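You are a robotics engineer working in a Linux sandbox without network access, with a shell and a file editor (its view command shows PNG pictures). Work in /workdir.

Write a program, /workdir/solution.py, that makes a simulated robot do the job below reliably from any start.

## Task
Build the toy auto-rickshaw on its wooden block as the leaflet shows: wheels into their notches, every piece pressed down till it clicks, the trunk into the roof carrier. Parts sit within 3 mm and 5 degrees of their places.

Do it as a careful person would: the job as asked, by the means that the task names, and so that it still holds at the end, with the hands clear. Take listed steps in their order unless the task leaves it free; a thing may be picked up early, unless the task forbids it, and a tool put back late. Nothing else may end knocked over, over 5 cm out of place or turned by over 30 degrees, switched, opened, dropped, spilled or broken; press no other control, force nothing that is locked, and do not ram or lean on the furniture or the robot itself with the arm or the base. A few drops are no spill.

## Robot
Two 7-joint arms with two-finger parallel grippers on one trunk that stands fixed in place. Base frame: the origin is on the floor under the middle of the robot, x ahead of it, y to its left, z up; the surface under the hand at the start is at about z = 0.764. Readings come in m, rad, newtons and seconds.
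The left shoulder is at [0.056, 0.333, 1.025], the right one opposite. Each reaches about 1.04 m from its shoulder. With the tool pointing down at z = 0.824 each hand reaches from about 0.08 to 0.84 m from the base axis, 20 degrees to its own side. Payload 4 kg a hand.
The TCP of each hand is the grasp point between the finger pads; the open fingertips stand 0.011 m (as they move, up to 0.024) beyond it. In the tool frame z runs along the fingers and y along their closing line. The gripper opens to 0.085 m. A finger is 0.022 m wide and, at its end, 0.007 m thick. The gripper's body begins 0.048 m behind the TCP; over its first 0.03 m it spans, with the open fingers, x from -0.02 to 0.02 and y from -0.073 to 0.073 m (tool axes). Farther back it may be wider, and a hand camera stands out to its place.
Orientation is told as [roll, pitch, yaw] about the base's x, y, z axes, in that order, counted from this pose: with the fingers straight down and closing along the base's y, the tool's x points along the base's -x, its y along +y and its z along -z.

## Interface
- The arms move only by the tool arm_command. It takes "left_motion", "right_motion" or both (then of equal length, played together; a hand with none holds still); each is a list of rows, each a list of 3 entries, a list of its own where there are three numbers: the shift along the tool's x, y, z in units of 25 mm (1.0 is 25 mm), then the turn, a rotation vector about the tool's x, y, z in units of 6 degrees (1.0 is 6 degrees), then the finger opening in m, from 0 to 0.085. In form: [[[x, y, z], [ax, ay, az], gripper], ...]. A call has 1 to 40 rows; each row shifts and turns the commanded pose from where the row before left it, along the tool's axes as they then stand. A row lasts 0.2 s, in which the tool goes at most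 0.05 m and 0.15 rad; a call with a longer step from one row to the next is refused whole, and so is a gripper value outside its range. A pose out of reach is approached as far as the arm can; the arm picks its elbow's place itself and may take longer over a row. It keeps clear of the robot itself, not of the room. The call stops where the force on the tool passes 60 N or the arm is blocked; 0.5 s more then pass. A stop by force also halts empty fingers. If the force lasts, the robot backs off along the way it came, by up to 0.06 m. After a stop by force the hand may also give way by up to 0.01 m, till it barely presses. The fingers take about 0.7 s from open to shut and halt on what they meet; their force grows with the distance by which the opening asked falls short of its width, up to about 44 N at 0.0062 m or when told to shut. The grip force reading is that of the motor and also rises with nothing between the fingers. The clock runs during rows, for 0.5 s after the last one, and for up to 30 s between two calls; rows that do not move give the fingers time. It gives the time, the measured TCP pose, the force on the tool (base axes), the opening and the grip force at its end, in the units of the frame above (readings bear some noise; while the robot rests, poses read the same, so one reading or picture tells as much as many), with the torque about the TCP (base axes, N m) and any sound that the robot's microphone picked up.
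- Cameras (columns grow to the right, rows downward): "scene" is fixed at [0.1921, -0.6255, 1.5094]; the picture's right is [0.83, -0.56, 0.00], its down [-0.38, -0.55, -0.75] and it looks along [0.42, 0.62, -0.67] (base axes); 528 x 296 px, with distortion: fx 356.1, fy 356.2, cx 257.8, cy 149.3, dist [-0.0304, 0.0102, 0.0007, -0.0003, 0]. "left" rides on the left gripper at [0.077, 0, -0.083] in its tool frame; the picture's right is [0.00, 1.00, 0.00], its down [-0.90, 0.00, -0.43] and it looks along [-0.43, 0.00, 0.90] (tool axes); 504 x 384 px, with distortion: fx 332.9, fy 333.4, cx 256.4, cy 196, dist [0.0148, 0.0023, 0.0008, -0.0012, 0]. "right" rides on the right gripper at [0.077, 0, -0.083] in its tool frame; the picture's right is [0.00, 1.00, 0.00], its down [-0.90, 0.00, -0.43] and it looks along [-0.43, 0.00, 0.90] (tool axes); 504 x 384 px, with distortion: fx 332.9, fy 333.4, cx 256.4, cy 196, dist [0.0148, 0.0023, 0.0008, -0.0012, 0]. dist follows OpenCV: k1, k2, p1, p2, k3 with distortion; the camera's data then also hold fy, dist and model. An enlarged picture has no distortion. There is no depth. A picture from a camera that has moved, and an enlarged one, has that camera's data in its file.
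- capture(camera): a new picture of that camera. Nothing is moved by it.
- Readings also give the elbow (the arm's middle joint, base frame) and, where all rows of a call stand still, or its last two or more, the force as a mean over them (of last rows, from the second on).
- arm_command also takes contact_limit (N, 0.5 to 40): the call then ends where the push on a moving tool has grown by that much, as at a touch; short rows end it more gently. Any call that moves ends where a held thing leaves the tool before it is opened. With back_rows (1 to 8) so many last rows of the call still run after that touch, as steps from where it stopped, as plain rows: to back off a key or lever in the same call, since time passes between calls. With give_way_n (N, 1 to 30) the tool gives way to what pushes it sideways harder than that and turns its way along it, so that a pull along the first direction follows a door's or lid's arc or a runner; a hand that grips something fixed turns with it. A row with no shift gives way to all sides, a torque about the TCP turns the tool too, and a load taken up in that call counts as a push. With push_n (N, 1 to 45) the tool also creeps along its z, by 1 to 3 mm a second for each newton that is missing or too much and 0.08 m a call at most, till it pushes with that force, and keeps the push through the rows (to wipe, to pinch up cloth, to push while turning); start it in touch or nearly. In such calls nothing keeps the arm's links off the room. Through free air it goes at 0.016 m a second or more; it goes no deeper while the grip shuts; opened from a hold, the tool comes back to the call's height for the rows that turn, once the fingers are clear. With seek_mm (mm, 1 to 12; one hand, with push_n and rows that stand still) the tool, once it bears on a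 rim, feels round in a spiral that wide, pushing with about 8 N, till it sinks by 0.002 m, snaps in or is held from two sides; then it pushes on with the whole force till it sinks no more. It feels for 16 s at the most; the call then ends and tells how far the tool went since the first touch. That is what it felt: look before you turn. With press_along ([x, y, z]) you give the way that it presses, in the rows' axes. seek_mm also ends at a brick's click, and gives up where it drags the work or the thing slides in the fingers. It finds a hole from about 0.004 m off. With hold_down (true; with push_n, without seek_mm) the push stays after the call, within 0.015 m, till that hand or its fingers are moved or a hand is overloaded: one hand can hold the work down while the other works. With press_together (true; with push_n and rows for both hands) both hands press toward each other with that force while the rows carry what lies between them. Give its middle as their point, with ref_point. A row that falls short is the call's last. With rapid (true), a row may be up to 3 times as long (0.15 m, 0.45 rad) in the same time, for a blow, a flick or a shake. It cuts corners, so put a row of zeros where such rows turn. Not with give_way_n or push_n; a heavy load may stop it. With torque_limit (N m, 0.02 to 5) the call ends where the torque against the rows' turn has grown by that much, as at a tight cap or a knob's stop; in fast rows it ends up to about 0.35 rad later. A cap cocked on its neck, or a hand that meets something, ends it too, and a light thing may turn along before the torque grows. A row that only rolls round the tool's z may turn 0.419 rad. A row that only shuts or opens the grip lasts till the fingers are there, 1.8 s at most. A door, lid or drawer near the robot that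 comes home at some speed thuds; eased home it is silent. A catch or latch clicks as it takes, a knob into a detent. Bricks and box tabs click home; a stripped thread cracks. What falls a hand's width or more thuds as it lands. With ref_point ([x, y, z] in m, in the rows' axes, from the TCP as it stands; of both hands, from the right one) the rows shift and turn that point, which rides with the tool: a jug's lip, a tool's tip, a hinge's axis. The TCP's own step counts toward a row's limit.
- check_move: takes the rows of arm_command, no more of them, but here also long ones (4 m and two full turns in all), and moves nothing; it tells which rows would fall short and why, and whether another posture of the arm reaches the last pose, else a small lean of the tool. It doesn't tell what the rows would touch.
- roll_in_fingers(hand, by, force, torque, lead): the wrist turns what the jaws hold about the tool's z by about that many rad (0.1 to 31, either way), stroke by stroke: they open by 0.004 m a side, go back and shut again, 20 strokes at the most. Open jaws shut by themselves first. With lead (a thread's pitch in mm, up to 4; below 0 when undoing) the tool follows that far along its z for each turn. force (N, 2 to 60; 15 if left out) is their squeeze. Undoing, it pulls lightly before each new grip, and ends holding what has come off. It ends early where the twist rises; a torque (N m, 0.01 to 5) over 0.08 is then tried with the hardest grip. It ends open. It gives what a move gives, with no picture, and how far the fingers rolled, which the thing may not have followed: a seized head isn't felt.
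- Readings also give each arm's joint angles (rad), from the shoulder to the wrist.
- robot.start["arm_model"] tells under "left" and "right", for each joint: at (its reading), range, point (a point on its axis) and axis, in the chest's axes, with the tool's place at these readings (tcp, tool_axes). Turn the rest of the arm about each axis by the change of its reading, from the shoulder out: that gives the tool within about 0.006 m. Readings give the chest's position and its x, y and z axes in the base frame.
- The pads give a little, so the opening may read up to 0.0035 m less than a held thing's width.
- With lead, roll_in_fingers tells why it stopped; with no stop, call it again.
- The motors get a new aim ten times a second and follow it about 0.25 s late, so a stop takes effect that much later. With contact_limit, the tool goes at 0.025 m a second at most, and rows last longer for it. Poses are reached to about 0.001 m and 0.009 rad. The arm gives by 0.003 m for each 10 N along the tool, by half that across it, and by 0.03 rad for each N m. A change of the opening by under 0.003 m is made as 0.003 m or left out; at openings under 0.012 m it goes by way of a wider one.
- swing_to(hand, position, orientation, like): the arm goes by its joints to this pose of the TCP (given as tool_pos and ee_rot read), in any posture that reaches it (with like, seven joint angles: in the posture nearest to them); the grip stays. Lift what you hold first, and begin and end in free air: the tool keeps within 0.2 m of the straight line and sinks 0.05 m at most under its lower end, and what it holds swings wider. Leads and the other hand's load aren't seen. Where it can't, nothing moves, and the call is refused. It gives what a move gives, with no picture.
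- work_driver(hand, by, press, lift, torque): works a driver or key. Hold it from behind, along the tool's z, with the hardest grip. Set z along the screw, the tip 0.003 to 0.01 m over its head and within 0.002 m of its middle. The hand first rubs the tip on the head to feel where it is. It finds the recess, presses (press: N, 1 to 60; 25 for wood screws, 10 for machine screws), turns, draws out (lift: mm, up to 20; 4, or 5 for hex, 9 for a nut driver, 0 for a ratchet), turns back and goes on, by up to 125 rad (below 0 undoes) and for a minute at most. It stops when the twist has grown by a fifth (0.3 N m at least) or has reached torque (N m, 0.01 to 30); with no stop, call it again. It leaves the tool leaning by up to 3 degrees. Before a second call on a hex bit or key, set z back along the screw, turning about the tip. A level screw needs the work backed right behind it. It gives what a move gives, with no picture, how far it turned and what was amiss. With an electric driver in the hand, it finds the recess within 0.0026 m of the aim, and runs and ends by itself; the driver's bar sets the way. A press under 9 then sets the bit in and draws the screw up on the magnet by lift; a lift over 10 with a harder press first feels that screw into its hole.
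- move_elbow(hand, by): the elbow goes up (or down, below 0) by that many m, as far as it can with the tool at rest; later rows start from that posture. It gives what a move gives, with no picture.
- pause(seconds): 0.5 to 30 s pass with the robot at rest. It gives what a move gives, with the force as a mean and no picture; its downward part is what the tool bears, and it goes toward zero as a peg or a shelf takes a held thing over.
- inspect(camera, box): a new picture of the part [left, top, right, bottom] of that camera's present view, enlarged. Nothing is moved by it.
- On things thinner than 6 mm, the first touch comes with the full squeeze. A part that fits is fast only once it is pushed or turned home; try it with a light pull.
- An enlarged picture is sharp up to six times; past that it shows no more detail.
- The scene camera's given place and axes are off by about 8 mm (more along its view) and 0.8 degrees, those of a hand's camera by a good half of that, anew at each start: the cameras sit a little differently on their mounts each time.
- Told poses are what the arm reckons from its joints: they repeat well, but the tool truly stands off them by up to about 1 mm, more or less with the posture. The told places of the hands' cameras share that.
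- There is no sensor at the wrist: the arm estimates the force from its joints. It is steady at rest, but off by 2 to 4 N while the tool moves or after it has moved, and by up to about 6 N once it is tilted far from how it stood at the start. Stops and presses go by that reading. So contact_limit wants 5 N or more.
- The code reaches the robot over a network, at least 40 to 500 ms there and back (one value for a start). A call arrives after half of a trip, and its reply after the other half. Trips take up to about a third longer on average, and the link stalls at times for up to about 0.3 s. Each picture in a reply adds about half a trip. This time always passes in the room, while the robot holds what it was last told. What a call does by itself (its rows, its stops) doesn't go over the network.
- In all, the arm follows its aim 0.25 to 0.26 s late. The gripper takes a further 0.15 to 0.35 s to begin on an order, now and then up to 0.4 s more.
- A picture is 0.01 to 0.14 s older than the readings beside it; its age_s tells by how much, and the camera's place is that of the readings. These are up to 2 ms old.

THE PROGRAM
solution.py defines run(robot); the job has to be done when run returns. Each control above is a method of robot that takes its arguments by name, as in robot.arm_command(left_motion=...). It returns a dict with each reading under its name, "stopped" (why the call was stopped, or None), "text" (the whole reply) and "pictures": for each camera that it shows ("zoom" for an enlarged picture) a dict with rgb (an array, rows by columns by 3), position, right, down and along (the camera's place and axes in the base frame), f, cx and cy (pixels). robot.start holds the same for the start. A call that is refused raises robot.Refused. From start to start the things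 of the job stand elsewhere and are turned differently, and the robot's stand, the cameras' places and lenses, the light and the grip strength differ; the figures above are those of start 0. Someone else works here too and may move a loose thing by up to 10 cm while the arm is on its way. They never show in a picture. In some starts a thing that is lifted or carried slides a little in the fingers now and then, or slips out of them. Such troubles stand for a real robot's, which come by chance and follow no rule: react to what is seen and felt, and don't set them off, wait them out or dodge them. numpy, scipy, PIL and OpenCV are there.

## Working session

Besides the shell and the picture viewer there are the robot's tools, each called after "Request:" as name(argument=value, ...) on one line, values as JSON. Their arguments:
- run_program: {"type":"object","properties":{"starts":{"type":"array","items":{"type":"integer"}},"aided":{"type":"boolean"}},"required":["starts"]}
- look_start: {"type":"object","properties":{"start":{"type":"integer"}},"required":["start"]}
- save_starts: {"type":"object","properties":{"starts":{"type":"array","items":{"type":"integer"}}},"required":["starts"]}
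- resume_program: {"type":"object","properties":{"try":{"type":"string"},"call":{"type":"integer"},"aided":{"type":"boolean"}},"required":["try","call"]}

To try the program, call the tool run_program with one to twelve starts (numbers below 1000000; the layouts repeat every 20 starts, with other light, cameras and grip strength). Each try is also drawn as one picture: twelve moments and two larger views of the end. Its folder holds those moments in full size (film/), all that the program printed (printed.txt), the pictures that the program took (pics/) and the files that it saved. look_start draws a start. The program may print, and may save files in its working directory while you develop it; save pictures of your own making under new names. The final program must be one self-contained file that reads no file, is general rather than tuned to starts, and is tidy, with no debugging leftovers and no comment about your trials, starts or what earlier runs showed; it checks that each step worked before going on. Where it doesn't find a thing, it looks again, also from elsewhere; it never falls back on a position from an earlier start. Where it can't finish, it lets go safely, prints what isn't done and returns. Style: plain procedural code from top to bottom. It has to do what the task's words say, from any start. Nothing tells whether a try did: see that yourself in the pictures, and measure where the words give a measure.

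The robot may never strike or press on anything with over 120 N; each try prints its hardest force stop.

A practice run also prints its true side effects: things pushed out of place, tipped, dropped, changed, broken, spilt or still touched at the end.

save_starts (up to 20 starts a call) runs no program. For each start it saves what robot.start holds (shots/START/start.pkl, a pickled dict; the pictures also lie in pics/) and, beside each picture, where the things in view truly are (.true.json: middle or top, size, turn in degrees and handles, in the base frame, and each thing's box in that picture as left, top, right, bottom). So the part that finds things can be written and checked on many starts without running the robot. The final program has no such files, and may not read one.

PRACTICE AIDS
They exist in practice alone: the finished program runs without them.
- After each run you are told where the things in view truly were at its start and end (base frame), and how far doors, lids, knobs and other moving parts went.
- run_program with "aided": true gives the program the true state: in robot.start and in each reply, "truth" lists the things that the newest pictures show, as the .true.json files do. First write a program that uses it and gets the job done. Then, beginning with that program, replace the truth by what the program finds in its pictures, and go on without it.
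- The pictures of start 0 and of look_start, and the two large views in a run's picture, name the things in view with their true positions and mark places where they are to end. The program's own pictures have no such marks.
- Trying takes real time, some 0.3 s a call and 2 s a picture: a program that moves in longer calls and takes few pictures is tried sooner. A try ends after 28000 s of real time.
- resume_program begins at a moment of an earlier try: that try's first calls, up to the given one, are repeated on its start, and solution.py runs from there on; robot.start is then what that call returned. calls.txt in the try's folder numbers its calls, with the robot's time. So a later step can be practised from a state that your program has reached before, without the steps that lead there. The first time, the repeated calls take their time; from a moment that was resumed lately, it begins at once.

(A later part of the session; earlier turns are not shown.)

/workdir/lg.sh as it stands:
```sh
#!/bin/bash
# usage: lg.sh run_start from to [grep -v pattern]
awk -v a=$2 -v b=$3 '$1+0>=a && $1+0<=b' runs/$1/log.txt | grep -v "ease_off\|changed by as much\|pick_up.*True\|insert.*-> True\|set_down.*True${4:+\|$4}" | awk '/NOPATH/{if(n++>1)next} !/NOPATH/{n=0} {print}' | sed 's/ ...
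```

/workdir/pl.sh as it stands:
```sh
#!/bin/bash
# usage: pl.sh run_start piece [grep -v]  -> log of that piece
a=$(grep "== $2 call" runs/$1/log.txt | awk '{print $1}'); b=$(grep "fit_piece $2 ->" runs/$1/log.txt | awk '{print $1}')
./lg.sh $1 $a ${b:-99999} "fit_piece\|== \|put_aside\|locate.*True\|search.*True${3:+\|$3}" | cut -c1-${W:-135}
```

Request:
run_program(starts=[240,241,242,243,244,245,246,247,248,249,250,256])

```text
start 240: the program ran to its end; ended at 1216 s after 659 calls; force stops 0; side effects: none; picture: runs/028_start240/film.png
truly, at the start (base frame, m): rear axle middle [0.685, 0.071, 0.797], turned -90.0 degrees; front wheel middle [0.624, -0.064, 0.797], turned -4.0 degrees; toy trunk middle [0.585, -0.37, 0.793], turned -90.0 degrees; toy floor middle [0.49, 0.28, 0.798], turned -90.0 degrees; front mudguard middle [0.402, 0.128, 0.783], turned 154.0 degrees; toy headlamp middle [0.605, 0.189, 0.789], turned -90.0 degrees; passenger seat middle [0.596, 0.456, 0.789], turned 85.0 degrees; driver seat middle [0.761, 0.44, 0.78], turned 49.0 degrees; toy handlebar middle [0.605, 0.245, 0.806], turned -90.0 degrees; front cowl middle [0.788, -0.264, 0.772], turned 14.0 degrees; toy windscreen middle [0.665, -0.225, 0.796], turned -90.0 degrees; rear shell middle [0.665, -0.359, 0.821], turned -90.0 degrees; grille door middle [0.71, 0.36, 0.817], turned -90.0 degrees; grille door middle [0.67, 0.36, 0.817], turned -90.0 degrees; toy canopy middle [0.49, -0.273, 0.792], turned -90.0 degrees; roof carrier middle [0.732, -0.109, 0.783], turned 156.0 degrees
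truly, at the end (base frame, m): rear axle middle [0.541, 0.089, 0.8], turned -90.0 degrees; front wheel middle [0.54, -0.101, 0.8], turned 90.0 degrees; toy trunk middle [0.541, 0.069, 0.933], turned 90.0 degrees; toy floor middle [0.541, 0.039, 0.824], turned -90.0 degrees; front mudguard middle [0.54, -0.092, 0.82], turned -90.0 degrees; toy headlamp middle [0.54, -0.094, 0.85], turned -90.0 degrees; passenger seat middle [0.541, 0.082, 0.84], turned -90.0 degrees; driver seat middle [0.541, -0.003, 0.824], turned -90.0 degrees; toy handlebar middle [0.541, -0.026, 0.841], turned 90.0 degrees; front cowl middle [0.541, -0.042, 0.836], turned -91.0 degrees; toy windscreen middle [0.541, -0.042, 0.881], turned -90.0 degrees; rear shell middle [0.541, 0.096, 0.856], turned -90.0 degrees; grille door middle [0.589, 0.012, 0.852], turned -90.0 degrees; grille door middle [0.493, 0.012, 0.852], turned 90.0 degrees; toy canopy middle [0.541, 0.037, 0.917], turned -90.0 degrees; roof carrier middle [0.541, 0.069, 0.92], turned -90.0 degrees
The rickshaw is built.

start 241: the program ran to its end; ended at 1048 s after 594 calls; force stops 0; side effects: none; picture: runs/028_start241/film.png
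truly, at the start (base frame, m): rear axle middle [0.848, -0.079, 0.789], turned -2.0 degrees; front wheel middle [0.49, -0.168, 0.797], turned 132.0 degrees; toy trunk middle [0.573, -0.516, 0.786], turned -142.0 degrees; toy floor middle [0.54, 0.18, 0.798], turned -90.0 degrees; front mudguard middle [0.71, 0.054, 0.794], turned 104.0 degrees; toy headlamp middle [0.655, 0.089, 0.789], turned -90.0 degrees; passenger seat middle [0.655, 0.282, 0.804], turned -90.0 degrees; driver seat middle [0.577, 0.348, 0.78], turned 90.0 degrees; toy handlebar middle [0.655, 0.145, 0.806], turned -90.0 degrees; front cowl middle [0.715, -0.375, 0.801], turned -90.0 degrees; toy windscreen middle [0.715, -0.325, 0.796], turned -90.0 degrees; rear shell middle [0.715, -0.459, 0.821], turned -90.0 degrees; grille door middle [0.76, 0.26, 0.817], turned -90.0 degrees; grille door middle [0.72, 0.26, 0.817], turned -90.0 degrees; toy canopy middle [0.54, -0.373, 0.792], turned -90.0 degrees; roof carrier middle [0.715, -0.225, 0.783], turned -90.0 degrees
truly, at the end (base frame, m): rear axle middle [0.591, -0.009, 0.8], turned 90.0 degrees; front wheel middle [0.592, -0.199, 0.8], turned 90.0 degrees; toy trunk middle [0.592, -0.029, 0.933], turned -89.0 degrees; toy floor middle [0.592, -0.059, 0.824], turned -90.0 degrees; front mudguard middle [0.592, -0.19, 0.82], turned -90.0 degrees; toy headlamp middle [0.592, -0.192, 0.85], turned -90.0 degrees; passenger seat middle [0.592, -0.016, 0.84], turned -90.0 degrees; driver seat middle [0.592, -0.101, 0.824], turned -90.0 degrees; toy handlebar middle [0.592, -0.124, 0.841], turned -90.0 degrees; front cowl middle [0.592, -0.14, 0.836], turned -90.0 degrees; toy windscreen middle [0.592, -0.14, 0.881], turned -90.0 degrees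; rear shell middle [0.592, -0.002, 0.856], turned -90.0 degrees; grille door middle [0.64, -0.086, 0.852], turned -89.0 degrees; grille door middle [0.544, -0.086, 0.852], turned -90.0 degrees; toy canopy middle [0.592, -0.061, 0.917], turned -90.0 degrees; roof carrier middle [0.592, -0.029, 0.92], turned 90.0 degrees
The rickshaw is built.

start 242: the program ran to its end; ended at 1451 s after 686 calls; force stops 0; side effects: none; picture: runs/028_start242/film.png
truly, at the start (base frame, m): rear axle middle [0.735, 0.121, 0.797], turned -90.0 degrees; front wheel middle [0.698, 0.184, 0.797], turned -22.0 degrees; toy trunk middle [0.635, -0.32, 0.793], turned -90.0 degrees; toy floor middle [0.54, 0.33, 0.798], turned -90.0 degrees; front mudguard middle [0.436, 0.014, 0.782], turned -83.0 degrees; toy headlamp middle [0.655, 0.239, 0.789], turned -90.0 degrees; passenger seat middle [0.655, 0.432, 0.804], turned -90.0 degrees; driver seat middle [0.655, 0.35, 0.788], turned -90.0 degrees; toy handlebar middle [0.655, 0.295, 0.806], turned -90.0 degrees; front cowl middle [0.715, -0.225, 0.801], turned -90.0 degrees; toy windscreen middle [0.715, -0.175, 0.796], turned -90.0 degrees; rear shell middle [0.715, -0.309, 0.821], turned -90.0 degrees; grille door middle [0.76, 0.41, 0.817], turned -90.0 degrees; grille door middle [0.72, 0.41, 0.817], turned -90.0 degrees; toy canopy middle [0.54, -0.223, 0.792], turned -90.0 degrees; roof carrier middle [0.763, -0.062, 0.783], turned 167.0 degrees
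truly, at the end (base frame, m): rear axle middle [0.591, 0.14, 0.8], turned -90.0 degrees; front wheel middle [0.591, -0.05, 0.8], turned 90.0 degrees; toy trunk middle [0.59, 0.12, 0.933], turned -90.0 degrees; toy floor middle [0.591, 0.09, 0.824], turned -90.0 degrees; front mudguard middle [0.59, -0.041, 0.82], turned -90.0 degrees; toy headlamp middle [0.59, -0.043, 0.85], turned -91.0 degrees; passenger seat middle [0.591, 0.133, 0.84], turned -90.0 degrees; driver seat middle [0.591, 0.048, 0.824], turned -90.0 degrees; toy handlebar middle [0.591, 0.025, 0.841], turned -90.0 degrees; front cowl middle [0.591, 0.009, 0.836], turned -90.0 degrees; toy windscreen middle [0.591, 0.009, 0.881], turned -90.0 degrees; rear shell middle [0.591, 0.147, 0.856], turned -90.0 degrees; grille door middle [0.639, 0.063, 0.852], turned 90.0 degrees; grille door middle [0.543, 0.064, 0.852], turned 89.0 degrees; toy canopy middle [0.591, 0.088, 0.917], turned -90.0 degrees; roof carrier middle [0.591, 0.12, 0.92], turned -90.0 degrees
The rickshaw is built.

start 243: the program ran to its end; ended at 1563 s after 714 calls; force stops 0; side effects: none; picture: runs/028_start243/film.png
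truly, at the start (base frame, m): rear axle middle [0.635, -0.029, 0.797], turned -90.0 degrees; front wheel middle [0.399, -0.099, 0.797], turned 174.0 degrees; toy trunk middle [0.496, -0.525, 0.785], turned 78.0 degrees; toy floor middle [0.44, 0.18, 0.798], turned -90.0 degrees; front mudguard middle [0.595, 0.053, 0.794], turned 57.0 degrees; toy headlamp middle [0.563, -0.188, 0.783], turned -109.0 degrees; passenger seat middle [0.555, 0.282, 0.804], turned -90.0 degrees; driver seat middle [0.724, 0.27, 0.776], turned -7.0 degrees; toy handlebar middle [0.555, 0.145, 0.806], turned -90.0 degrees; front cowl middle [0.741, -0.391, 0.772], turned 12.0 degrees; toy windscreen middle [0.615, -0.325, 0.796], turned -90.0 degrees; rear shell middle [0.615, -0.459, 0.821], turned -90.0 degrees; grille door middle [0.66, 0.26, 0.817], turned -90.0 degrees; grille door middle [0.62, 0.26, 0.817], turned -90.0 degrees; toy canopy middle [0.44, -0.373, 0.792], turned -90.0 degrees; roof carrier middle [0.676, -0.241, 0.783], turned -4.0 degrees
truly, at the end (base frame, m): rear axle middle [0.492, -0.009, 0.8], turned 90.0 degrees; front wheel middle [0.491, -0.199, 0.8], turned 90.0 degrees; toy trunk middle [0.492, -0.028, 0.933], turned 90.0 degrees; toy floor middle [0.492, -0.059, 0.824], turned -90.0 degrees; front mudguard middle [0.491, -0.19, 0.82], turned -90.0 degrees; toy headlamp middle [0.491, -0.192, 0.85], turned -90.0 degrees; passenger seat middle [0.492, -0.016, 0.84], turned -90.0 degrees; driver seat middle [0.492, -0.101, 0.824], turned -90.0 degrees; toy handlebar middle [0.491, -0.124, 0.841], turned 90.0 degrees; front cowl middle [0.491, -0.14, 0.836], turned -90.0 degrees; toy windscreen middle [0.491, -0.14, 0.881], turned -90.0 degrees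; rear shell middle [0.492, -0.002, 0.856], turned -90.0 degrees; grille door middle [0.54, -0.086, 0.852], turned -90.0 degrees; grille door middle [0.444, -0.086, 0.852], turned -90.0 degrees; toy canopy middle [0.492, -0.061, 0.917], turned -90.0 degrees; roof carrier middle [0.492, -0.029, 0.92], turned 90.0 degrees
The rickshaw is built.

start 244: the program ran to its end; ended at 1168 s after 577 calls; force stops 0; side effects: none; picture: runs/028_start244/film.png
truly, at the start (base frame, m): rear axle middle [0.685, -0.079, 0.797], turned -90.0 degrees; front wheel middle [0.624, -0.164, 0.797], turned 157.0 degrees; toy trunk middle [0.585, -0.52, 0.793], turned -90.0 degrees; toy floor middle [0.49, 0.13, 0.798], turned -90.0 degrees; front mudguard middle [0.708, 0.001, 0.794], turned 99.0 degrees; toy headlamp middle [0.605, 0.039, 0.789], turned -90.0 degrees; passenger seat middle [0.561, 0.312, 0.796], turned 81.0 degrees; driver seat middle [0.605, 0.15, 0.788], turned -90.0 degrees; toy handlebar middle [0.605, 0.095, 0.806], turned -90.0 degrees; front cowl middle [0.665, -0.425, 0.801], turned -90.0 degrees; toy windscreen middle [0.665, -0.375, 0.796], turned -90.0 degrees; rear shell middle [0.665, -0.509, 0.821], turned -90.0 degrees; grille door middle [0.71, 0.21, 0.817], turned -90.0 degrees; grille door middle [0.67, 0.21, 0.817], turned -90.0 degrees; toy canopy middle [0.49, -0.423, 0.792], turned -90.0 degrees; roof carrier middle [0.71, -0.245, 0.783], turned 20.0 degrees
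truly, at the end (base frame, m): rear axle middle [0.541, -0.059, 0.8], turned -90.0 degrees; front wheel middle [0.54, -0.249, 0.8], turned -90.0 degrees; toy trunk middle [0.541, -0.079, 0.933], turned 89.0 degrees; toy floor middle [0.541, -0.109, 0.824], turned -90.0 degrees; front mudguard middle [0.54, -0.24, 0.82], turned -90.0 degrees; toy headlamp middle [0.54, -0.242, 0.85], turned -89.0 degrees; passenger seat middle [0.541, -0.066, 0.84], turned -90.0 degrees; driver seat middle [0.54, -0.151, 0.824], turned -90.0 degrees; toy handlebar middle [0.54, -0.174, 0.841], turned -90.0 degrees; front cowl middle [0.54, -0.19, 0.836], turned -90.0 degrees; toy windscreen middle [0.54, -0.19, 0.881], turned -90.0 degrees; rear shell middle [0.541, -0.052, 0.856], turned -90.0 degrees; grille door middle [0.589, -0.136, 0.852], turned -90.0 degrees; grille door middle [0.493, -0.136, 0.852], turned -91.0 degrees; toy canopy middle [0.541, -0.111, 0.917], turned -90.0 degrees; roof carrier middle [0.541, -0.079, 0.92], turned -91.0 degrees
The rickshaw is built.

start 245: the program ran to its end; ended at 1452 s after 838 calls; force stops 1, the hardest at 60 N; side effects: none; picture: runs/028_start245/film.png
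truly, at the start (base frame, m): rear axle middle [0.635, 0.121, 0.797], turned -90.0 degrees; front wheel middle [0.587, 0.011, 0.797], turned 44.0 degrees; toy trunk middle [0.535, -0.32, 0.793], turned -90.0 degrees; toy floor middle [0.44, 0.33, 0.798], turned -90.0 degrees; front mudguard middle [0.635, 0.22, 0.794], turned -90.0 degrees; toy headlamp middle [0.555, 0.239, 0.789], turned -90.0 degrees; passenger seat middle [0.726, 0.455, 0.789], turned 0.0 degrees; driver seat middle [0.555, 0.35, 0.788], turned -90.0 degrees; toy handlebar middle [0.555, 0.295, 0.806], turned -90.0 degrees; front cowl middle [0.738, -0.251, 0.772], turned -176.0 degrees; toy windscreen middle [0.615, -0.175, 0.796], turned -90.0 degrees; rear shell middle [0.615, -0.309, 0.821], turned -90.0 degrees; grille door middle [0.66, 0.41, 0.817], turned -90.0 degrees; grille door middle [0.62, 0.41, 0.817], turned -90.0 degrees; toy canopy middle [0.44, -0.223, 0.792], turned -90.0 degrees; roof carrier middle [0.682, -0.03, 0.782], turned 117.0 degrees
truly, at the end (base frame, m): rear axle middle [0.488, 0.14, 0.8], turned -89.0 degrees; front wheel middle [0.492, -0.049, 0.8], turned 91.0 degrees; toy trunk middle [0.489, 0.12, 0.934], turned 91.0 degrees; toy floor middle [0.49, 0.09, 0.824], turned -89.0 degrees; front mudguard middle [0.491, -0.041, 0.82], turned -89.0 degrees; toy headlamp middle [0.491, -0.043, 0.85], turned -88.0 degrees; passenger seat middle [0.489, 0.133, 0.84], turned -89.0 degrees; driver seat middle [0.49, 0.048, 0.824], turned -89.0 degrees; toy handlebar middle [0.491, 0.025, 0.841], turned 91.0 degrees; front cowl middle [0.491, 0.009, 0.836], turned -89.0 degrees; toy windscreen middle [0.491, 0.009, 0.881], turned 91.0 degrees; rear shell middle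 [0.489, 0.147, 0.856], turned -89.0 degrees; grille door middle [0.538, 0.064, 0.852], turned 91.0 degrees; grille door middle [0.442, 0.063, 0.852], turned -90.0 degrees; toy canopy middle [0.49, 0.088, 0.917], turned -89.0 degrees; roof carrier middle [0.489, 0.12, 0.92], turned -90.0 degrees
The rickshaw is built.

start 246: the program ran to its end; ended at 1878 s after 959 calls; force stops 0; side effects: none; picture: runs/028_start246/film.png
truly, at the start (base frame, m): rear axle middle [0.685, -0.029, 0.797], turned -90.0 degrees; front wheel middle [0.63, -0.114, 0.797], turned 44.0 degrees; toy trunk middle [0.568, -0.521, 0.782], turned -180.0 degrees; toy floor middle [0.49, 0.18, 0.798], turned -90.0 degrees; front mudguard middle [0.671, 0.049, 0.793], turned 165.0 degrees; toy headlamp middle [0.605, 0.089, 0.789], turned -90.0 degrees; passenger seat middle [0.605, 0.282, 0.804], turned -90.0 degrees; driver seat middle [0.653, 0.347, 0.78], turned 90.0 degrees; toy handlebar middle [0.605, 0.145, 0.806], turned -90.0 degrees; front cowl middle [0.77, -0.431, 0.777], turned 0.0 degrees; toy windscreen middle [0.665, -0.325, 0.796], turned -90.0 degrees; rear shell middle [0.665, -0.459, 0.821], turned -90.0 degrees; grille door middle [0.71, 0.26, 0.817], turned -90.0 degrees; grille door middle [0.67, 0.26, 0.817], turned -90.0 degrees; toy canopy middle [0.483, -0.386, 0.792], turned -15.0 degrees; roof carrier middle [0.621, -0.236, 0.783], turned -91.0 degrees
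truly, at the end (base frame, m): rear axle middle [0.542, -0.011, 0.8], turned -90.0 degrees; front wheel middle [0.54, -0.201, 0.8], turned 89.0 degrees; toy trunk middle [0.543, -0.031, 0.933], turned -90.0 degrees; toy floor middle [0.542, -0.061, 0.824], turned -91.0 degrees; front mudguard middle [0.54, -0.192, 0.82], turned -91.0 degrees; toy headlamp middle [0.54, -0.194, 0.85], turned -90.0 degrees; passenger seat middle [0.542, -0.018, 0.84], turned -91.0 degrees; driver seat middle [0.541, -0.103, 0.824], turned -90.0 degrees; toy handlebar middle [0.541, -0.126, 0.841], turned -91.0 degrees; front cowl middle [0.541, -0.142, 0.836], turned -91.0 degrees; toy windscreen middle [0.541, -0.142, 0.881], turned -91.0 degrees; rear shell middle [0.542, -0.004, 0.856], turned -91.0 degrees; grille door middle [0.59, -0.088, 0.852], turned -91.0 degrees; grille door middle [0.494, -0.087, 0.852], turned -91.0 degrees; toy canopy middle [0.542, -0.063, 0.917], turned -90.0 degrees; roof carrier middle [0.542, -0.031, 0.92], turned 89.0 degrees
The rickshaw is built.

start 247: the program ran to its end; ended at 1075 s after 606 calls; force stops 0; side effects: none; picture: runs/028_start247/film.png
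truly, at the start (base frame, m): rear axle middle [0.685, 0.021, 0.797], turned -90.0 degrees; front wheel middle [0.62, -0.049, 0.797], turned -131.0 degrees; toy trunk middle [0.585, -0.42, 0.793], turned -90.0 degrees; toy floor middle [0.49, 0.23, 0.798], turned -90.0 degrees; front mudguard middle [0.676, 0.095, 0.793], turned 34.0 degrees; toy headlamp middle [0.605, 0.139, 0.789], turned -90.0 degrees; passenger seat middle [0.605, 0.332, 0.804], turned -90.0 degrees; driver seat middle [0.765, 0.289, 0.78], turned 0.0 degrees; toy handlebar middle [0.605, 0.195, 0.806], turned -90.0 degrees; front cowl middle [0.665, -0.325, 0.801], turned -90.0 degrees; toy windscreen middle [0.665, -0.275, 0.796], turned -90.0 degrees; rear shell middle [0.665, -0.409, 0.821], turned -90.0 degrees; grille door middle [0.71, 0.31, 0.817], turned -90.0 degrees; grille door middle [0.67, 0.31, 0.817], turned -90.0 degrees; toy canopy middle [0.49, -0.323, 0.792], turned -90.0 degrees; roof carrier middle [0.665, -0.175, 0.783], turned -90.0 degrees
truly, at the end (base frame, m): rear axle middle [0.542, 0.041, 0.8], turned -90.0 degrees; front wheel middle [0.54, -0.149, 0.8], turned 90.0 degrees; toy trunk middle [0.541, 0.02, 0.933], turned 90.0 degrees; toy floor middle [0.541, -0.01, 0.824], turned -91.0 degrees; front mudguard middle [0.539, -0.141, 0.82], turned -91.0 degrees; toy headlamp middle [0.539, -0.143, 0.85], turned -91.0 degrees; passenger seat middle [0.541, 0.033, 0.84], turned -91.0 degrees; driver seat middle [0.54, -0.052, 0.824], turned -90.0 degrees; toy handlebar middle [0.54, -0.075, 0.841], turned -91.0 degrees; front cowl middle [0.54, -0.091, 0.836], turned -91.0 degrees; toy windscreen middle [0.54, -0.091, 0.881], turned -91.0 degrees; rear shell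 middle [0.541, 0.047, 0.856], turned -91.0 degrees; grille door middle [0.588, -0.037, 0.852], turned 89.0 degrees; grille door middle [0.492, -0.036, 0.852], turned -91.0 degrees; toy canopy middle [0.541, -0.012, 0.917], turned -91.0 degrees; roof carrier middle [0.541, 0.02, 0.92], turned -91.0 degrees
The rickshaw is built.

start 248: the program ran to its end; ended at 1194 s after 645 calls; force stops 0; side effects: none; picture: runs/028_start248/film.png
truly, at the start (base frame, m): rear axle middle [0.749, 0.135, 0.797], turned 179.0 degrees; front wheel middle [0.783, -0.027, 0.781], turned 44.0 degrees; toy trunk middle [0.59, -0.225, 0.793], turned 93.0 degrees; toy floor middle [0.49, 0.33, 0.798], turned -90.0 degrees; front mudguard middle [0.662, 0.187, 0.792], turned 130.0 degrees; toy headlamp middle [0.496, 0.498, 0.773], turned -31.0 degrees; passenger seat middle [0.605, 0.432, 0.804], turned -90.0 degrees; driver seat middle [0.766, 0.462, 0.778], turned -11.0 degrees; toy handlebar middle [0.605, 0.295, 0.806], turned -90.0 degrees; front cowl middle [0.665, -0.225, 0.801], turned -90.0 degrees; toy windscreen middle [0.665, -0.175, 0.796], turned -90.0 degrees; rear shell middle [0.665, -0.309, 0.821], turned -90.0 degrees; grille door middle [0.71, 0.41, 0.817], turned -90.0 degrees; grille door middle [0.67, 0.41, 0.817], turned -90.0 degrees; toy canopy middle [0.49, -0.223, 0.792], turned -90.0 degrees; roof carrier middle [0.665, -0.075, 0.783], turned -90.0 degrees
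truly, at the end (base frame, m): rear axle middle [0.542, 0.14, 0.8], turned -90.0 degrees; front wheel middle [0.541, -0.049, 0.8], turned 90.0 degrees; toy trunk middle [0.542, 0.12, 0.933], turned 90.0 degrees; toy floor middle [0.542, 0.091, 0.824], turned -90.0 degrees; front mudguard middle [0.541, -0.04, 0.82], turned -90.0 degrees; toy headlamp middle [0.541, -0.043, 0.85], turned -90.0 degrees; passenger seat middle [0.542, 0.134, 0.84], turned -90.0 degrees; driver seat middle [0.541, 0.049, 0.824], turned -90.0 degrees; toy handlebar middle [0.541, 0.026, 0.841], turned -90.0 degrees; front cowl middle [0.541, 0.009, 0.836], turned -90.0 degrees; toy windscreen middle [0.541, 0.009, 0.881], turned -91.0 degrees; rear shell middle [0.542, 0.147, 0.856], turned -90.0 degrees; grille door middle [0.589, 0.063, 0.852], turned 90.0 degrees; grille door middle [0.493, 0.064, 0.852], turned 89.0 degrees; toy canopy middle [0.542, 0.088, 0.917], turned -90.0 degrees; roof carrier middle [0.542, 0.121, 0.92], turned -90.0 degrees
The rickshaw is built.

start 249: the program ran to its end; ended at 1339 s after 779 calls; force stops 0; side effects: none; picture: runs/028_start249/film.png
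truly, at the start (base frame, m): rear axle middle [0.685, -0.029, 0.797], turned -90.0 degrees; front wheel middle [0.638, -0.119, 0.797], turned -12.0 degrees; toy trunk middle [0.531, -0.521, 0.782], turned 180.0 degrees; toy floor middle [0.49, 0.18, 0.798], turned -90.0 degrees; front mudguard middle [0.731, 0.082, 0.794], turned 114.0 degrees; toy headlamp middle [0.605, 0.089, 0.789], turned -90.0 degrees; passenger seat middle [0.605, 0.282, 0.804], turned -90.0 degrees; driver seat middle [0.769, 0.231, 0.778], turned -9.0 degrees; toy handlebar middle [0.605, 0.145, 0.806], turned -90.0 degrees; front cowl middle [0.665, -0.375, 0.801], turned -90.0 degrees; toy windscreen middle [0.665, -0.325, 0.796], turned -90.0 degrees; rear shell middle [0.665, -0.459, 0.821], turned -90.0 degrees; grille door middle [0.71, 0.26, 0.817], turned -90.0 degrees; grille door middle [0.67, 0.26, 0.817], turned -90.0 degrees; toy canopy middle [0.49, -0.373, 0.792], turned -90.0 degrees; roof carrier middle [0.734, -0.203, 0.782], turned 5.0 degrees
truly, at the end (base frame, m): rear axle middle [0.542, -0.01, 0.8], turned 90.0 degrees; front wheel middle [0.542, -0.2, 0.8], turned 89.0 degrees; toy trunk middle [0.541, -0.03, 0.933], turned -90.0 degrees; toy floor middle [0.541, -0.06, 0.824], turned -90.0 degrees; front mudguard middle [0.54, -0.191, 0.82], turned -90.0 degrees; toy headlamp middle [0.54, -0.193, 0.85], turned -90.0 degrees; passenger seat middle [0.541, -0.017, 0.84], turned -90.0 degrees; driver seat middle [0.541, -0.102, 0.824], turned -90.0 degrees; toy handlebar middle [0.541, -0.125, 0.841], turned 90.0 degrees; front cowl middle [0.541, -0.141, 0.836], turned -90.0 degrees; toy windscreen middle [0.541, -0.141, 0.881], turned -91.0 degrees; rear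 shell middle [0.541, -0.003, 0.856], turned -91.0 degrees; grille door middle [0.589, -0.087, 0.852], turned -90.0 degrees; grille door middle [0.493, -0.087, 0.852], turned 89.0 degrees; toy canopy middle [0.541, -0.062, 0.917], turned -90.0 degrees; roof carrier middle [0.541, -0.03, 0.92], turned 89.0 degrees
The rickshaw is built.

start 250: the program ran to its end; ended at 1378 s after 653 calls; force stops 0; side effects: none; picture: runs/028_start250/film.png
truly, at the start (base frame, m): rear axle middle [0.685, -0.029, 0.797], turned -90.0 degrees; front wheel middle [0.734, -0.132, 0.797], turned 177.0 degrees; toy trunk middle [0.585, -0.47, 0.793], turned -90.0 degrees; toy floor middle [0.49, 0.18, 0.798], turned -90.0 degrees; front mudguard middle [0.668, 0.07, 0.794], turned 130.0 degrees; toy headlamp middle [0.605, 0.089, 0.789], turned -90.0 degrees; passenger seat middle [0.605, 0.282, 0.804], turned -90.0 degrees; driver seat middle [0.605, 0.2, 0.788], turned -90.0 degrees; toy handlebar middle [0.605, 0.145, 0.806], turned -90.0 degrees; front cowl middle [0.783, -0.392, 0.772], turned -3.0 degrees; toy windscreen middle [0.665, -0.325, 0.796], turned -90.0 degrees; rear shell middle [0.665, -0.459, 0.821], turned -90.0 degrees; grille door middle [0.71, 0.26, 0.817], turned -90.0 degrees; grille door middle [0.67, 0.26, 0.817], turned -90.0 degrees; toy canopy middle [0.49, -0.373, 0.792], turned -90.0 degrees; roof carrier middle [0.631, -0.182, 0.783], turned -63.0 degrees
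truly, at the end (base frame, m): rear axle middle [0.541, -0.01, 0.8], turned -90.0 degrees; front wheel middle [0.542, -0.2, 0.8], turned 90.0 degrees; toy trunk middle [0.542, -0.03, 0.933], turned -89.0 degrees; toy floor middle [0.542, -0.06, 0.824], turned -90.0 degrees; front mudguard middle [0.541, -0.191, 0.82], turned -90.0 degrees; toy headlamp middle [0.541, -0.193, 0.85], turned -90.0 degrees; passenger seat middle [0.542, -0.017, 0.84], turned -91.0 degrees; driver seat middle [0.542, -0.102, 0.824], turned -90.0 degrees; toy handlebar middle [0.541, -0.125, 0.841], turned 90.0 degrees; front cowl middle [0.541, -0.141, 0.836], turned -91.0 degrees; toy windscreen middle [0.541, -0.141, 0.881], turned -90.0 degrees; rear shell middle [0.542, -0.003, 0.856], turned -90.0 degrees; grille door middle [0.59, -0.087, 0.852], turned -90.0 degrees; grille door middle [0.494, -0.087, 0.852], turned -91.0 degrees; toy canopy middle [0.542, -0.062, 0.917], turned -90.0 degrees; roof carrier middle [0.542, -0.03, 0.92], turned -89.0 degrees
The rickshaw is built.

start 256: the program ran to its end; ended at 1017 s after 591 calls; force stops 0; side effects: none; picture: runs/028_start256/film.png
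truly, at the start (base frame, m): rear axle middle [0.735, -0.079, 0.797], turned -90.0 degrees; front wheel middle [0.502, -0.203, 0.797], turned -128.0 degrees; toy trunk middle [0.635, -0.52, 0.793], turned -90.0 degrees; toy floor middle [0.54, 0.13, 0.798], turned -90.0 degrees; front mudguard middle [0.711, 0.006, 0.794], turned 89.0 degrees; toy headlamp middle [0.655, 0.039, 0.789], turned -90.0 degrees; passenger seat middle [0.655, 0.232, 0.804], turned -90.0 degrees; driver seat middle [0.748, 0.301, 0.778], turned 70.0 degrees; toy handlebar middle [0.655, 0.095, 0.806], turned -90.0 degrees; front cowl middle [0.715, -0.425, 0.801], turned -90.0 degrees; toy windscreen middle [0.715, -0.375, 0.796], turned -90.0 degrees; rear shell middle [0.715, -0.509, 0.821], turned -90.0 degrees; grille door middle [0.76, 0.21, 0.817], turned -90.0 degrees; grille door middle [0.72, 0.21, 0.817], turned -90.0 degrees; toy canopy middle [0.539, -0.354, 0.792], turned -3.0 degrees; roof carrier middle [0.789, -0.284, 0.783], turned -165.0 degrees
truly, at the end (base frame, m): rear axle middle [0.592, -0.06, 0.8], turned -90.0 degrees; front wheel middle [0.591, -0.25, 0.8], turned -90.0 degrees; toy trunk middle [0.592, -0.08, 0.933], turned -90.0 degrees; toy floor middle [0.592, -0.11, 0.824], turned -90.0 degrees; front mudguard middle [0.591, -0.241, 0.82], turned -90.0 degrees; toy headlamp middle [0.591, -0.243, 0.85], turned -89.0 degrees; passenger seat middle [0.592, -0.067, 0.84], turned -90.0 degrees; driver seat middle [0.591, -0.152, 0.824], turned 90.0 degrees; toy handlebar middle [0.591, -0.175, 0.841], turned -90.0 degrees; front cowl middle [0.591, -0.191, 0.836], turned -90.0 degrees; toy windscreen middle [0.591, -0.191, 0.881], turned -90.0 degrees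; rear shell middle [0.592, -0.053, 0.856], turned -90.0 degrees; grille door middle [0.639, -0.137, 0.852], turned -90.0 degrees; grille door middle [0.543, -0.136, 0.852], turned -91.0 degrees; toy canopy middle [0.592, -0.112, 0.917], turned -90.0 degrees; roof carrier middle [0.592, -0.08, 0.92], turned -90.0 degrees
The rickshaw is built.
```

```bash
cd /workdir; for d in runs/028_start*; do echo -n "$(grep -c 'heard: snap' $d/log.txt)/$(grep '==' $d/log.txt | tail -1 | sed 's/.*rss \([0-9]*\).*/\1/') "; done; echo; python st.py 028 | awk '/^[a-z]/{p=$0;next} {n=gsub(/\(/,"("); if (n>3 || /DROP|insX|pickX|NOPATH|NONE|CRASH|search/) print p":"$0}' | cut -c1-250; grep -n "60 N\|passed\|blocked" runs/028_start*/log.txt | cut -c1-200
```

```text
13/487 13/477 13/485 13/485 13/485 13/605 13/591 13/479 13/625 13/491 13/599 13/485 
front wheel:   248 stop DROP search stop (94.9 45.1 5.0) (0.5 0.6 1.2) 
front wheel:   250 pickX search stop (79.6 120 5.1) (0.4 1.4 -0.6) 
floor:   246 DROP insX search (0.2 -0.1 2.6) P9(0.3 0.5 0.4)* 
mudguard:   249 stop (-248.6 1.6 -15.7) pickX search (-4.2 1.1 9.8) (-2.5 1.3 9.2) P6 (-3.7 3.1 9.6) P6 (-3.6 -0.5 9.5) P7 (-5.1 1.8 10) P6 (-2.2 0.1 9.5) (-5.0 0.9 9.7) P8 (-2.1 1.7 9.7) P7 (-4.6 3.6 10.1) insX (-361.0 -60 -18.9) search ...26
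driver seat:   249 stop pickX search stop set (-0.1 0 3.2) P34(0.4 0 0.8)* 
handlebar:   246 DROP insX search search (-0.1 -0.2 2.8) P14(0.3 0 0.8)* 
cowl:   242 insX set search (0.2 -0.4 3.4) P8(0.5 0.3 1.8) tip P19* 
cowl:   246 stop pickX search stop set stop DROP search stop set stop (-270.5 128.8 8.9) (0.2 -0.4 3.2) P9(0.5 0.2 1.5) tip P45* 
right door:   245 (-1.3 0.1 8.1) (-0.5 0.4 8.9) (-0.9 1.8 9.9) P7 (-0.6 -2.1 9.5) P6 (-1.8 1.1 9.7) P5 (0.9 -0.1 10.1) P6 (-2.4 -0.6 9.2) P6 (1.4 0.5 9.5) (-2.4 3.6 9.7) (-4.0 0.1 12.7) P8 (-2.5 -2.0 12.9) P6 (1.8 -2.7 12.6) P6 (3.3 0.5 11.5) P5 ...3
left door:   242 (0.1 0.7 7.0) (-0.1 0.3 6.7) (0 1.5 6.8) (0 -1.0 7.7) (-2.0 0.9 2.3) P6(-1.6 1.1 0.1)* 
roof carrier:   242 (-1.3 0.4 7.0) (-0.3 0 7.0) (-0.5 1.7 7.1) (-0.8 -0.9 7.0) (-1.1 1.0 6.7) P24(-2.1 1.6 0.6)* 
roof carrier:   245 (-0.7 0.1 6.8) (-0.4 -0.4 7.2) (-0.4 2.2 7.7) (-1.1 -0.6 6.7) P36(-1.7 -0.3 3.3) 
roof carrier:   246 stop set (0.4 0.1 3.4) P38(0.3 0.5 -0.5) tip P55 tip P58 search stop set (0.3 -0.1 6.8) P25(0.1 0 0.8)* 
runs/028_start245/log.txt:281:1102     ! stopped in row 1 (left hand): the force on the tool passed its limit at 60 N (the readings are from after the stop); the commanded
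```

```bash
cd /workdir && for s in 240 245 248; do grep "==" runs/028_start$s/log.txt | sed 's/.*rss \([0-9]*\).*/\1/' | tr '\n' ' '; echo; done; W=175 ./pl.sh 028_start245 "right door" "push_down" | head -60
```

```text
252 431 431 441 442 442 442 442 442 467 474 474 482 486 487 487 
247 430 430 435 440 440 455 455 455 466 466 466 605 605 605 605 
257 430 430 442 446 446 455 455 455 465 469 469 625 625 625 625 
 836 PLAN right door <-354.8 130.3 -24.9|-0.1 0 0.6> l w5 come17 go17 tilt 0>0 tip(-0 0 57) 1s
 854 track v190 0.69 (1.3 2.6 0|0.2 0.2 -1.3)
 864 check_grip v193 v194 0.50 (0.4 -0.4 0.2|-0.3 -0.1 0) | l191 0.68(-0.3 1.0 0) r192 0.56(-0.5 -1.5 0)
 873 check_grip v197 v198 0.34 (0.8 0 0.4|0.1 -0.6 0) | l195 0.45(0.2 0.2 0) r196 0.60(-0.7 -1.9 0.2)
 873 check_grip v197 v198 0.35 (0.9 0 0.4|0.1 -0.6 0)
 882 lower {10} at [-1.3 0.1 8.1] F [-1.2 -0.7 3.1] w6.1 
 883 check_grip v201 v202 0.38 (1.3 -0.3 0.6|-0.1 0.3 0.3) | l199 0.43(0 0 0) r200 0.60(-0.5 -1.7 0.2)
 883 check_grip v201 v202 0.38 (1.3 -0.3 0.6|-0.1 0.3 0.3)
 891 lower {10} at [-0.5 0.4 8.9] F [-3.4 -0.4 12.7] w6.1 
 894 check_grip v205 v206 0.38 (1.0 -0.1 0.1|-0.1 0.6 0) | l203 0.42(-0.1 0.2 0) r204 0.59(-0.6 -2.0 0.2)
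 894 check_grip v205 v206 0.38 (1.2 -0.2 0.6|-0.1 0.3 0.1)
 901 lower {10} at [-0.9 1.8 9.9] F [-2.2 0.8 3.4] w6.1 
 906 check_grip v209 v210 0.50 (0.9 0.2 -0.1|0.1 -0.4 -0.1) | l207 0.70(0.3 -0.1 0) r208 0.56(-0.7 -1.9 -0.1)
 914 check_grip v213 v214 0.40 (-0.7 0.1 -0.1|0.2 0.4 0.1) | l211 0.49(-0.3 0 0) r212 0.60(-0.5 -1.7 0.1)
 920 lower {10} at [-0.6 -2.1 9.5] F [0.2 0.1 2.3] w6.1 
 923 check_grip v217 v218 0.43 (-0.6 0 -0.1|0 0.6 0) | l215 0.44(0.1 -0.2 0) r216 0.58(-0.5 -1.6 0.1)
 929 lower {10} at [-1.8 1.1 9.7] F [-1.3 0 1.2] w6.1 
 932 check_grip v221 v222 0.39 (0.2 -0.1 0.1|-0.1 0.4 -0.1) | l219 0.45(0.1 0 0) r220 0.59(-0.5 -1.6 0.2)
 932 check_grip v221 v222 0.39 (0.2 -0.1 0.1|-0.1 0.3 -0.1)
 940 lower {10} at [0.9 -0.1 10.1] F [-2.0 0.7 2.2] w6.1 
 945 check_grip v225 v226 0.50 (1.6 0 -0.1|0 -1.1 0.1) | l223 0.69(0.1 0 0) r224 0.56(-0.6 -1.7 0)
 953 check_grip v229 v230 0.39 (0.4 -0.1 -0.2|-0.1 0.3 -0.1) | l227 0.43(-0.1 0.3 0) r228 0.59(-0.7 -2.1 0.2)
 953 check_grip v229 v230 0.39 (0.5 -0.1 0.1|-0.1 0 -0.1)
 961 lower {10} at [-2.4 -0.6 9.2] F [-1.1 -1.6 2.7] w6.1 
 963 check_grip v233 v234 0.39 (-0.4 -0.2 -0.1|0 0 0) | l231 0.47(-0.7 -0.4 0) r232 0.57(-0.5 -1.7 0)
 963 check_grip v233 v234 0.39 (-0.4 -0.2 -0.1|0 0 0)
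 971 lower {10} at [1.4 0.5 9.5] F [-2.2 0.4 3.6] w6.1 
 973 check_grip v237 v238 0.39 (0.4 0.1 0.3|0 0 0) | l235 0.46(0.2 0 0) r236 0.60(-0.6 -1.9 0.2)
 973 check_grip v237 v238 0.39 (0.3 0.1 0.3|0 0.1 0)
 981 lower {10} at [-2.4 3.6 9.7] F [-1.1 0.2 2.6] w6.1 
 984 check_grip v241 v242 0.41 (0.8 0.1 0|0.1 -0.7 0.1) | l239 0.69(0 0 0) r240 0.56(-0.7 -1.9 0.1)
 992 check_grip v245 v246 0.39 (-0.2 -0.1 -0.5|-0.1 0.2 -0.2) | l243 0.46(-0.1 0.1 0) r244 0.58(-0.6 -2.0 0.2)
 992 check_grip v245 v246 0.39 (-0.2 -0.1 -0.4|-0.1 0.2 -0.2)
 998 lower {10} at [-4.0 0.1 12.7] F [-0.9 -0.2 3.3] w6.1 
1001 check_grip v249 v250 0.37 (-0.2 -0.3 0|-0.2 0 0) | l247 0.47(-0.1 -0.1 0) r248 0.58(-0.6 -1.6 0.1)
1001 check_grip v249 v250 0.37 (-0.2 -0.3 0|-0.2 0 0)
1009 lower {10} at [-2.5 -2.0 12.9] F [-0.3 0.3 1.8] w6.1 
1012 check_grip v253 v254 0.39 (0.5 0.3 -0.3|0.2 -0.2 0.2) | l251 0.46(0.3 -0.9 0) r252 0.56(-0.6 -2.0 0.1)
1012 check_grip v253 v254 0.39 (0.5 0.3 -0.3|0.2 -0.2 0.2)
1020 lower {10} at [1.8 -2.7 12.6] F [-0.9 2.1 2.5] w6.1 
1024 check_grip v257 v258 0.49 (0.2 -0.1 -0.4|0 -0.3 0) | l255 0.70(0.2 -0.3 0) r256 0.56(-0.7 -1.8 -0.1)
1032 check_grip v261 v262 0.35 (-1.0 0.2 -0.1|0 0.1 -0.6) | l259 0.43(-0.3 -0.1 0) r260 0.58(-0.5 -1.4 0.1)
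1032 check_grip v261 v262 0.35 (-1.0 0.2 -0.1|0 0.1 -0.6)
1040 lower {10} at [3.3 0.5 11.5] F [-1.2 -1.1 1.9] w6.1 
1042 check_grip v265 v266 0.39 (0.2 -0.1 -0.3|0 -0.2 0.4) | l263 0.46(-0.1 0.2 0) r264 0.60(-0.6 -1.9 0.2)
1042 check_grip v265 v266 0.39 (0.2 -0.1 -0.3|0 -0.2 0.5)
1049 lower {10} at [0.8 2.7 12.2] F [-1.8 -1.7 3.0] w6.1 
1051 insert right door -> False
1058 lower {6} at [-347.0 -11.4 -13.7] F [-0.2 -0.2 4.0] w6.1 
1087 study right door v270.. True 0.474 <-359.7 29.2 -22.1|89.9 -0.2 0>
1087 PLAN right door <-359.7 29.2 -22.1|89.9 -0.2 0> l w81 come85 go0 tilt 0>45 tip(42 -1 40) HANDOVER <204.0 0.3 104.0|45.0 0 89.4> 3s
1097 track v273 0.71 (-0.1 -0.1 0.2|-0.3 0.2 -0.8)
1102 !  1 (left hand): the force on the tool passed its limit at 60 N (the readings are from after the stop)
1102 set_opening {} at [-317.5 -6.7 -20.5] F [-2.0 -0.4 5.2] w25.2 
1106 pick_up right door -> False
1128 study right door v277.. True 0.672 <-359.7 -32.3 -21.9|90.1 0.4 -178.8>
1128 PLAN right door <-359.7 -32.3 -21.9|90.1 0.4 -178.8> l w81 come85 go0 tilt 15>45 tip(-33 1 40) HANDOVER <204.1 2.5 104.0|44.0 10.5 73.7> 4s
1141 track v280 0.59 (0.1 0.3 0|0.4 -0.1 -0.1)
1154 hold_out right door -> True
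1154 check_grip v283 v284 0.60 (1.0 -1.0 -0.1|-0.1 0.3 0.3) | l281 0.00(0 0 0) r282 0.60(-0.3 -1.3 -0.2)
```

```bash
cd /workdir && W=165 ./pl.sh 028_start249 "mudguard" "push_down" | head -26; echo ...; W=165 ./pl.sh 028_start246 "roof carrier" "push_down" | head -32
```

```text
 341 PLAN mudguard <-150.1 203.8 -24.1|0.2 -0.1 -155.7> l w36 come48 go48 tilt 15>25 tip(-4 0 14) STOP <-182.3 3.9 -17.1|0 9.9 -169.9> 1s
 348 track v79 0.94 (-1.4 0.5 0|0 0 0)
 358 check_grip v82 v83 0.83 (0.9 0.1 0.8|0.1 0.2 0) | l80 0.23(0.2 1.3 0) r81 0.79(0.1 -0.3 0.5)
 365 lower {5} at [-248.6 1.6 -15.7] F [-0.7 -1.1 2.6] w36.0 
 368 PLAN mudguard <-182.5 2.0 -17.2|0 9.9 -169.9> r w36 come48 go48 tilt 10>0 tip(-1 0 18) 0s
 376 track v84 0.88 (-2.8 1.6 -0.8|-0.2 -0.7 -0.2)
 381 pick_up mudguard -> False
 405 study mudguard v88.. True 0.86 <-182.4 2.0 -16.2|0.2 9.6 -170.1>
 405 PLAN mudguard <-182.4 2.0 -16.2|0.2 9.6 -170.1> r w36 come48 go48 tilt 10>0 tip(-1 0 18) 0s
 417 track v91 0.97 (1.3 1.1 0|-0.1 -0.3 -0.2)
 431 check_grip v94 v95 0.61 (-1.3 -0.1 -0.7|0.2 -0.2 -0.1) | r92 0.20(-0.4 -0.8 0) l93 0.75(0.2 0.5 1.1)
 434 check_grip v98 v99 0.66 (-0.2 0.2 -0.1|0.2 0.2 -0.2) | r96 0.18(-0.3 -0.9 0) l97 0.75(0.2 0.5 1.1)
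 439 lower {10} at [-4.2 1.1 9.8] F [-0.7 0.3 4.6] w36.0 
 440 check_grip v102 v103 0.65 (0.1 -0.2 -0.4|0 -0.2 0.1) | r100 0.27(3.3 -1.2 0) l101 0.74(0.2 0.5 1.1)
 446 lower {10} at [-2.5 1.3 9.2] F [-0.6 1.1 2.8] w36.0 
 448 check_grip v106 v107 0.66 (-0.1 0.3 0.2|0.2 0.2 -0.1) | r104 0.17(0 -0.9 0) l105 0.74(0.2 0.5 1.1)
 453 lower {10} at [-3.7 3.1 9.6] F [-0.7 -0.6 2.9] w36.0 
 458 check_grip v110 v111 0.61 (0 0 0|0.1 -0.1 0.1) | r108 0.27(3.2 -1.1 0) l109 0.75(0.2 0.5 1.1)
 461 check_grip v114 v115 0.66 (0.1 0 0|0.1 -0.1 0) | r112 0.17(0.3 -0.7 0) l113 0.75(0.2 0.5 1.1)
 466 lower {10} at [-3.6 -0.5 9.5] F [-0.7 -0.4 3.7] w36.0 
 470 check_grip v118 v119 0.66 (-0.1 0 0.2|0 0.2 0) | r116 0.16(-0.4 -0.7 0) l117 0.74(0.2 0.5 1.1)
 475 lower {10} at [-5.1 1.8 10.0] F [-0.5 -0.1 2.7] w36.0 
 478 check_grip v122 v123 0.65 (0 -0.1 -0.4|-0.1 -0.1 0.1) | r120 0.26(3.4 -0.8 0) l121 0.74(0.2 0.6 1.1)
 483 lower {10} at [-2.2 0.1 9.5] F [-0.4 -0.9 3.8] w36.0 
 486 check_grip v126 v127 0.61 (0 0.2 0.5|0 0.1 -0.1) | r124 0.27(3.3 -1.0 0) l125 0.75(0.2 0.6 1.1)
 491 check_grip v130 v131 0.67 (0 0 -0.2|0.1 -0.1 0.1) | r128 0.26(3.5 -1.0 0) l129 0.76(0.2 0.6 1.1)
...
1528 press_home canopy -> right
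1528 PLAN roof carrier <141.4 81.2 -11.1|-180.0 0.1 -0.7> r w54 come66 go66 tilt 45>45 tip(-10 0 2) STOP <255.9 75.5 9.0|170.5 -90.0 0> 3s
1540 track v294 0.46 (-2.1 0 -0.1|0 -0.2 -0.6)
1553 check_grip v297 v298 0.50 (0.1 0 0.7|0 0.4 0) | r295 0.00(0 0 0) l296 0.72(-0.2 0.8 -0.2)
1560 lower {5} at [322.0 75.5 -101.2] F [0.1 1.7 -0.4] w54.1 
1563 PLAN roof carrier <256.9 75.8 9.0|170.5 -90.0 0> r w54 come66 go66 tilt 60>30 tip(-6 0 8) 1s
1576 track v299 0.48 (-0.1 0 0.4|0.1 -0.2 0)
1590 check_grip v302 v303 0.48 (-1.9 0 -2.5|0 0.3 0.1) | r300 0.40(-0.7 0.1 0) l301 0.74(0.1 0.5 0)
1595 check_grip v306 v307 0.49 (-0.1 0 -0.1|0 0 -0.1) | r304 0.40(-0.1 -0.1 0) l305 0.74(0 0.6 0.1)
1602 lower {10} at [0.4 0.1 3.4] F [-1.4 0 0.4] w54.1 
1618 check_grip v310 v311 0.48 (-0.2 -0.2 0.4|0 -0.5 0.2) | r308 0.33(-0.2 0 0) l309 0.74(0 0.7 -0.1)
1625 inspect_piece v314 v315 0.52 (0.4 0 0.5|0.1 -0.2 -0.4) | r312 0.48(-0.1 0 0) l313 0.72(0 0.6 0)
1638 come_down {8} at [-63.6 0.4 132.3] F [0.4 1.6 1.2] w0.0 
1640 lower {8} at [-63.7 0.5 132.3] F [0.6 1.6 1.2] w0.0 
1664 press_home roof carrier -> right
1664 inspect_piece v318 v319 0.63 (0.5 0.2 -0.1|0 -0.1 0) | r316 0.72(-1.0 0.2 0) l317 0.73(0.1 0.5 0)
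1681 come_down {8} at [-62.7 0 132.5] F [-1.5 -0.8 2.3] w0.0 
1683 lower {8} at [-62.7 0 132.5] F [-2.4 0.3 4.0] w0.0 
1709 press_home roof carrier -> left
1709 inspect_piece v322 v323 0.51 (-0.4 0.1 0.8|0.2 0.5 0.1) | l320 0.77(0.2 0.1 0) r321 0.63(0.2 0.1 0.3)
1738 study roof carrier v327.. True 0.761 <-63.1 0.7 125.3|-180.0 0.1 -0.3>
1738 PLAN roof carrier <-63.1 0.7 125.3|-180.0 0.1 -0.3> r w54 come66 go66 tilt 30>60 tip(-6 0 6) STOP <-230.9 136.0 9.0|10.7 -90.0 0> 3s
1747 track v330 0.57 (-0.1 0.4 0.1|-0.1 0 -0.1)
1761 check_grip v333 v334 0.67 (-0.6 1.7 0.6|0 0.4 -0.1) | r331 0.00(0 0 0) l332 0.73(0.7 0 0.4)
1769 lower {5} at [-165.7 135.8 -103.0] F [-2.3 1.0 3.2] w54.1 
1772 PLAN roof carrier <-230.9 135.7 9.0|10.7 -90.0 0> l w54 come66 go66 tilt 60>30 tip(-6 0 8) 1s
1788 track v335 0.84 (0 -1.8 -0.1|-0.3 0.2 0.1)
1803 check_grip v338 v339 0.72 (0.8 -0.3 -5.4|-0.2 0.1 0.1) | l336 0.50(0.1 -0.2 0) r337 0.64(0 0.2 0.3)
1808 check_grip v342 v343 0.73 (-0.5 0.1 -0.2|-0.1 0.1 0.1) | l340 0.44(0.3 0 0) r341 0.64(-0.1 0 0.4)
1816 lower {10} at [0.3 -0.1 6.8] F [-1.5 -0.3 9.1] w54.1 
1823 ! heard: snap
1828 PLAN trunk <422.6 31.3 -34.8|16.6 -0.3 90.7> r w38 come50 go50 tilt 17>0 tip(-0 0 12) 1s
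```

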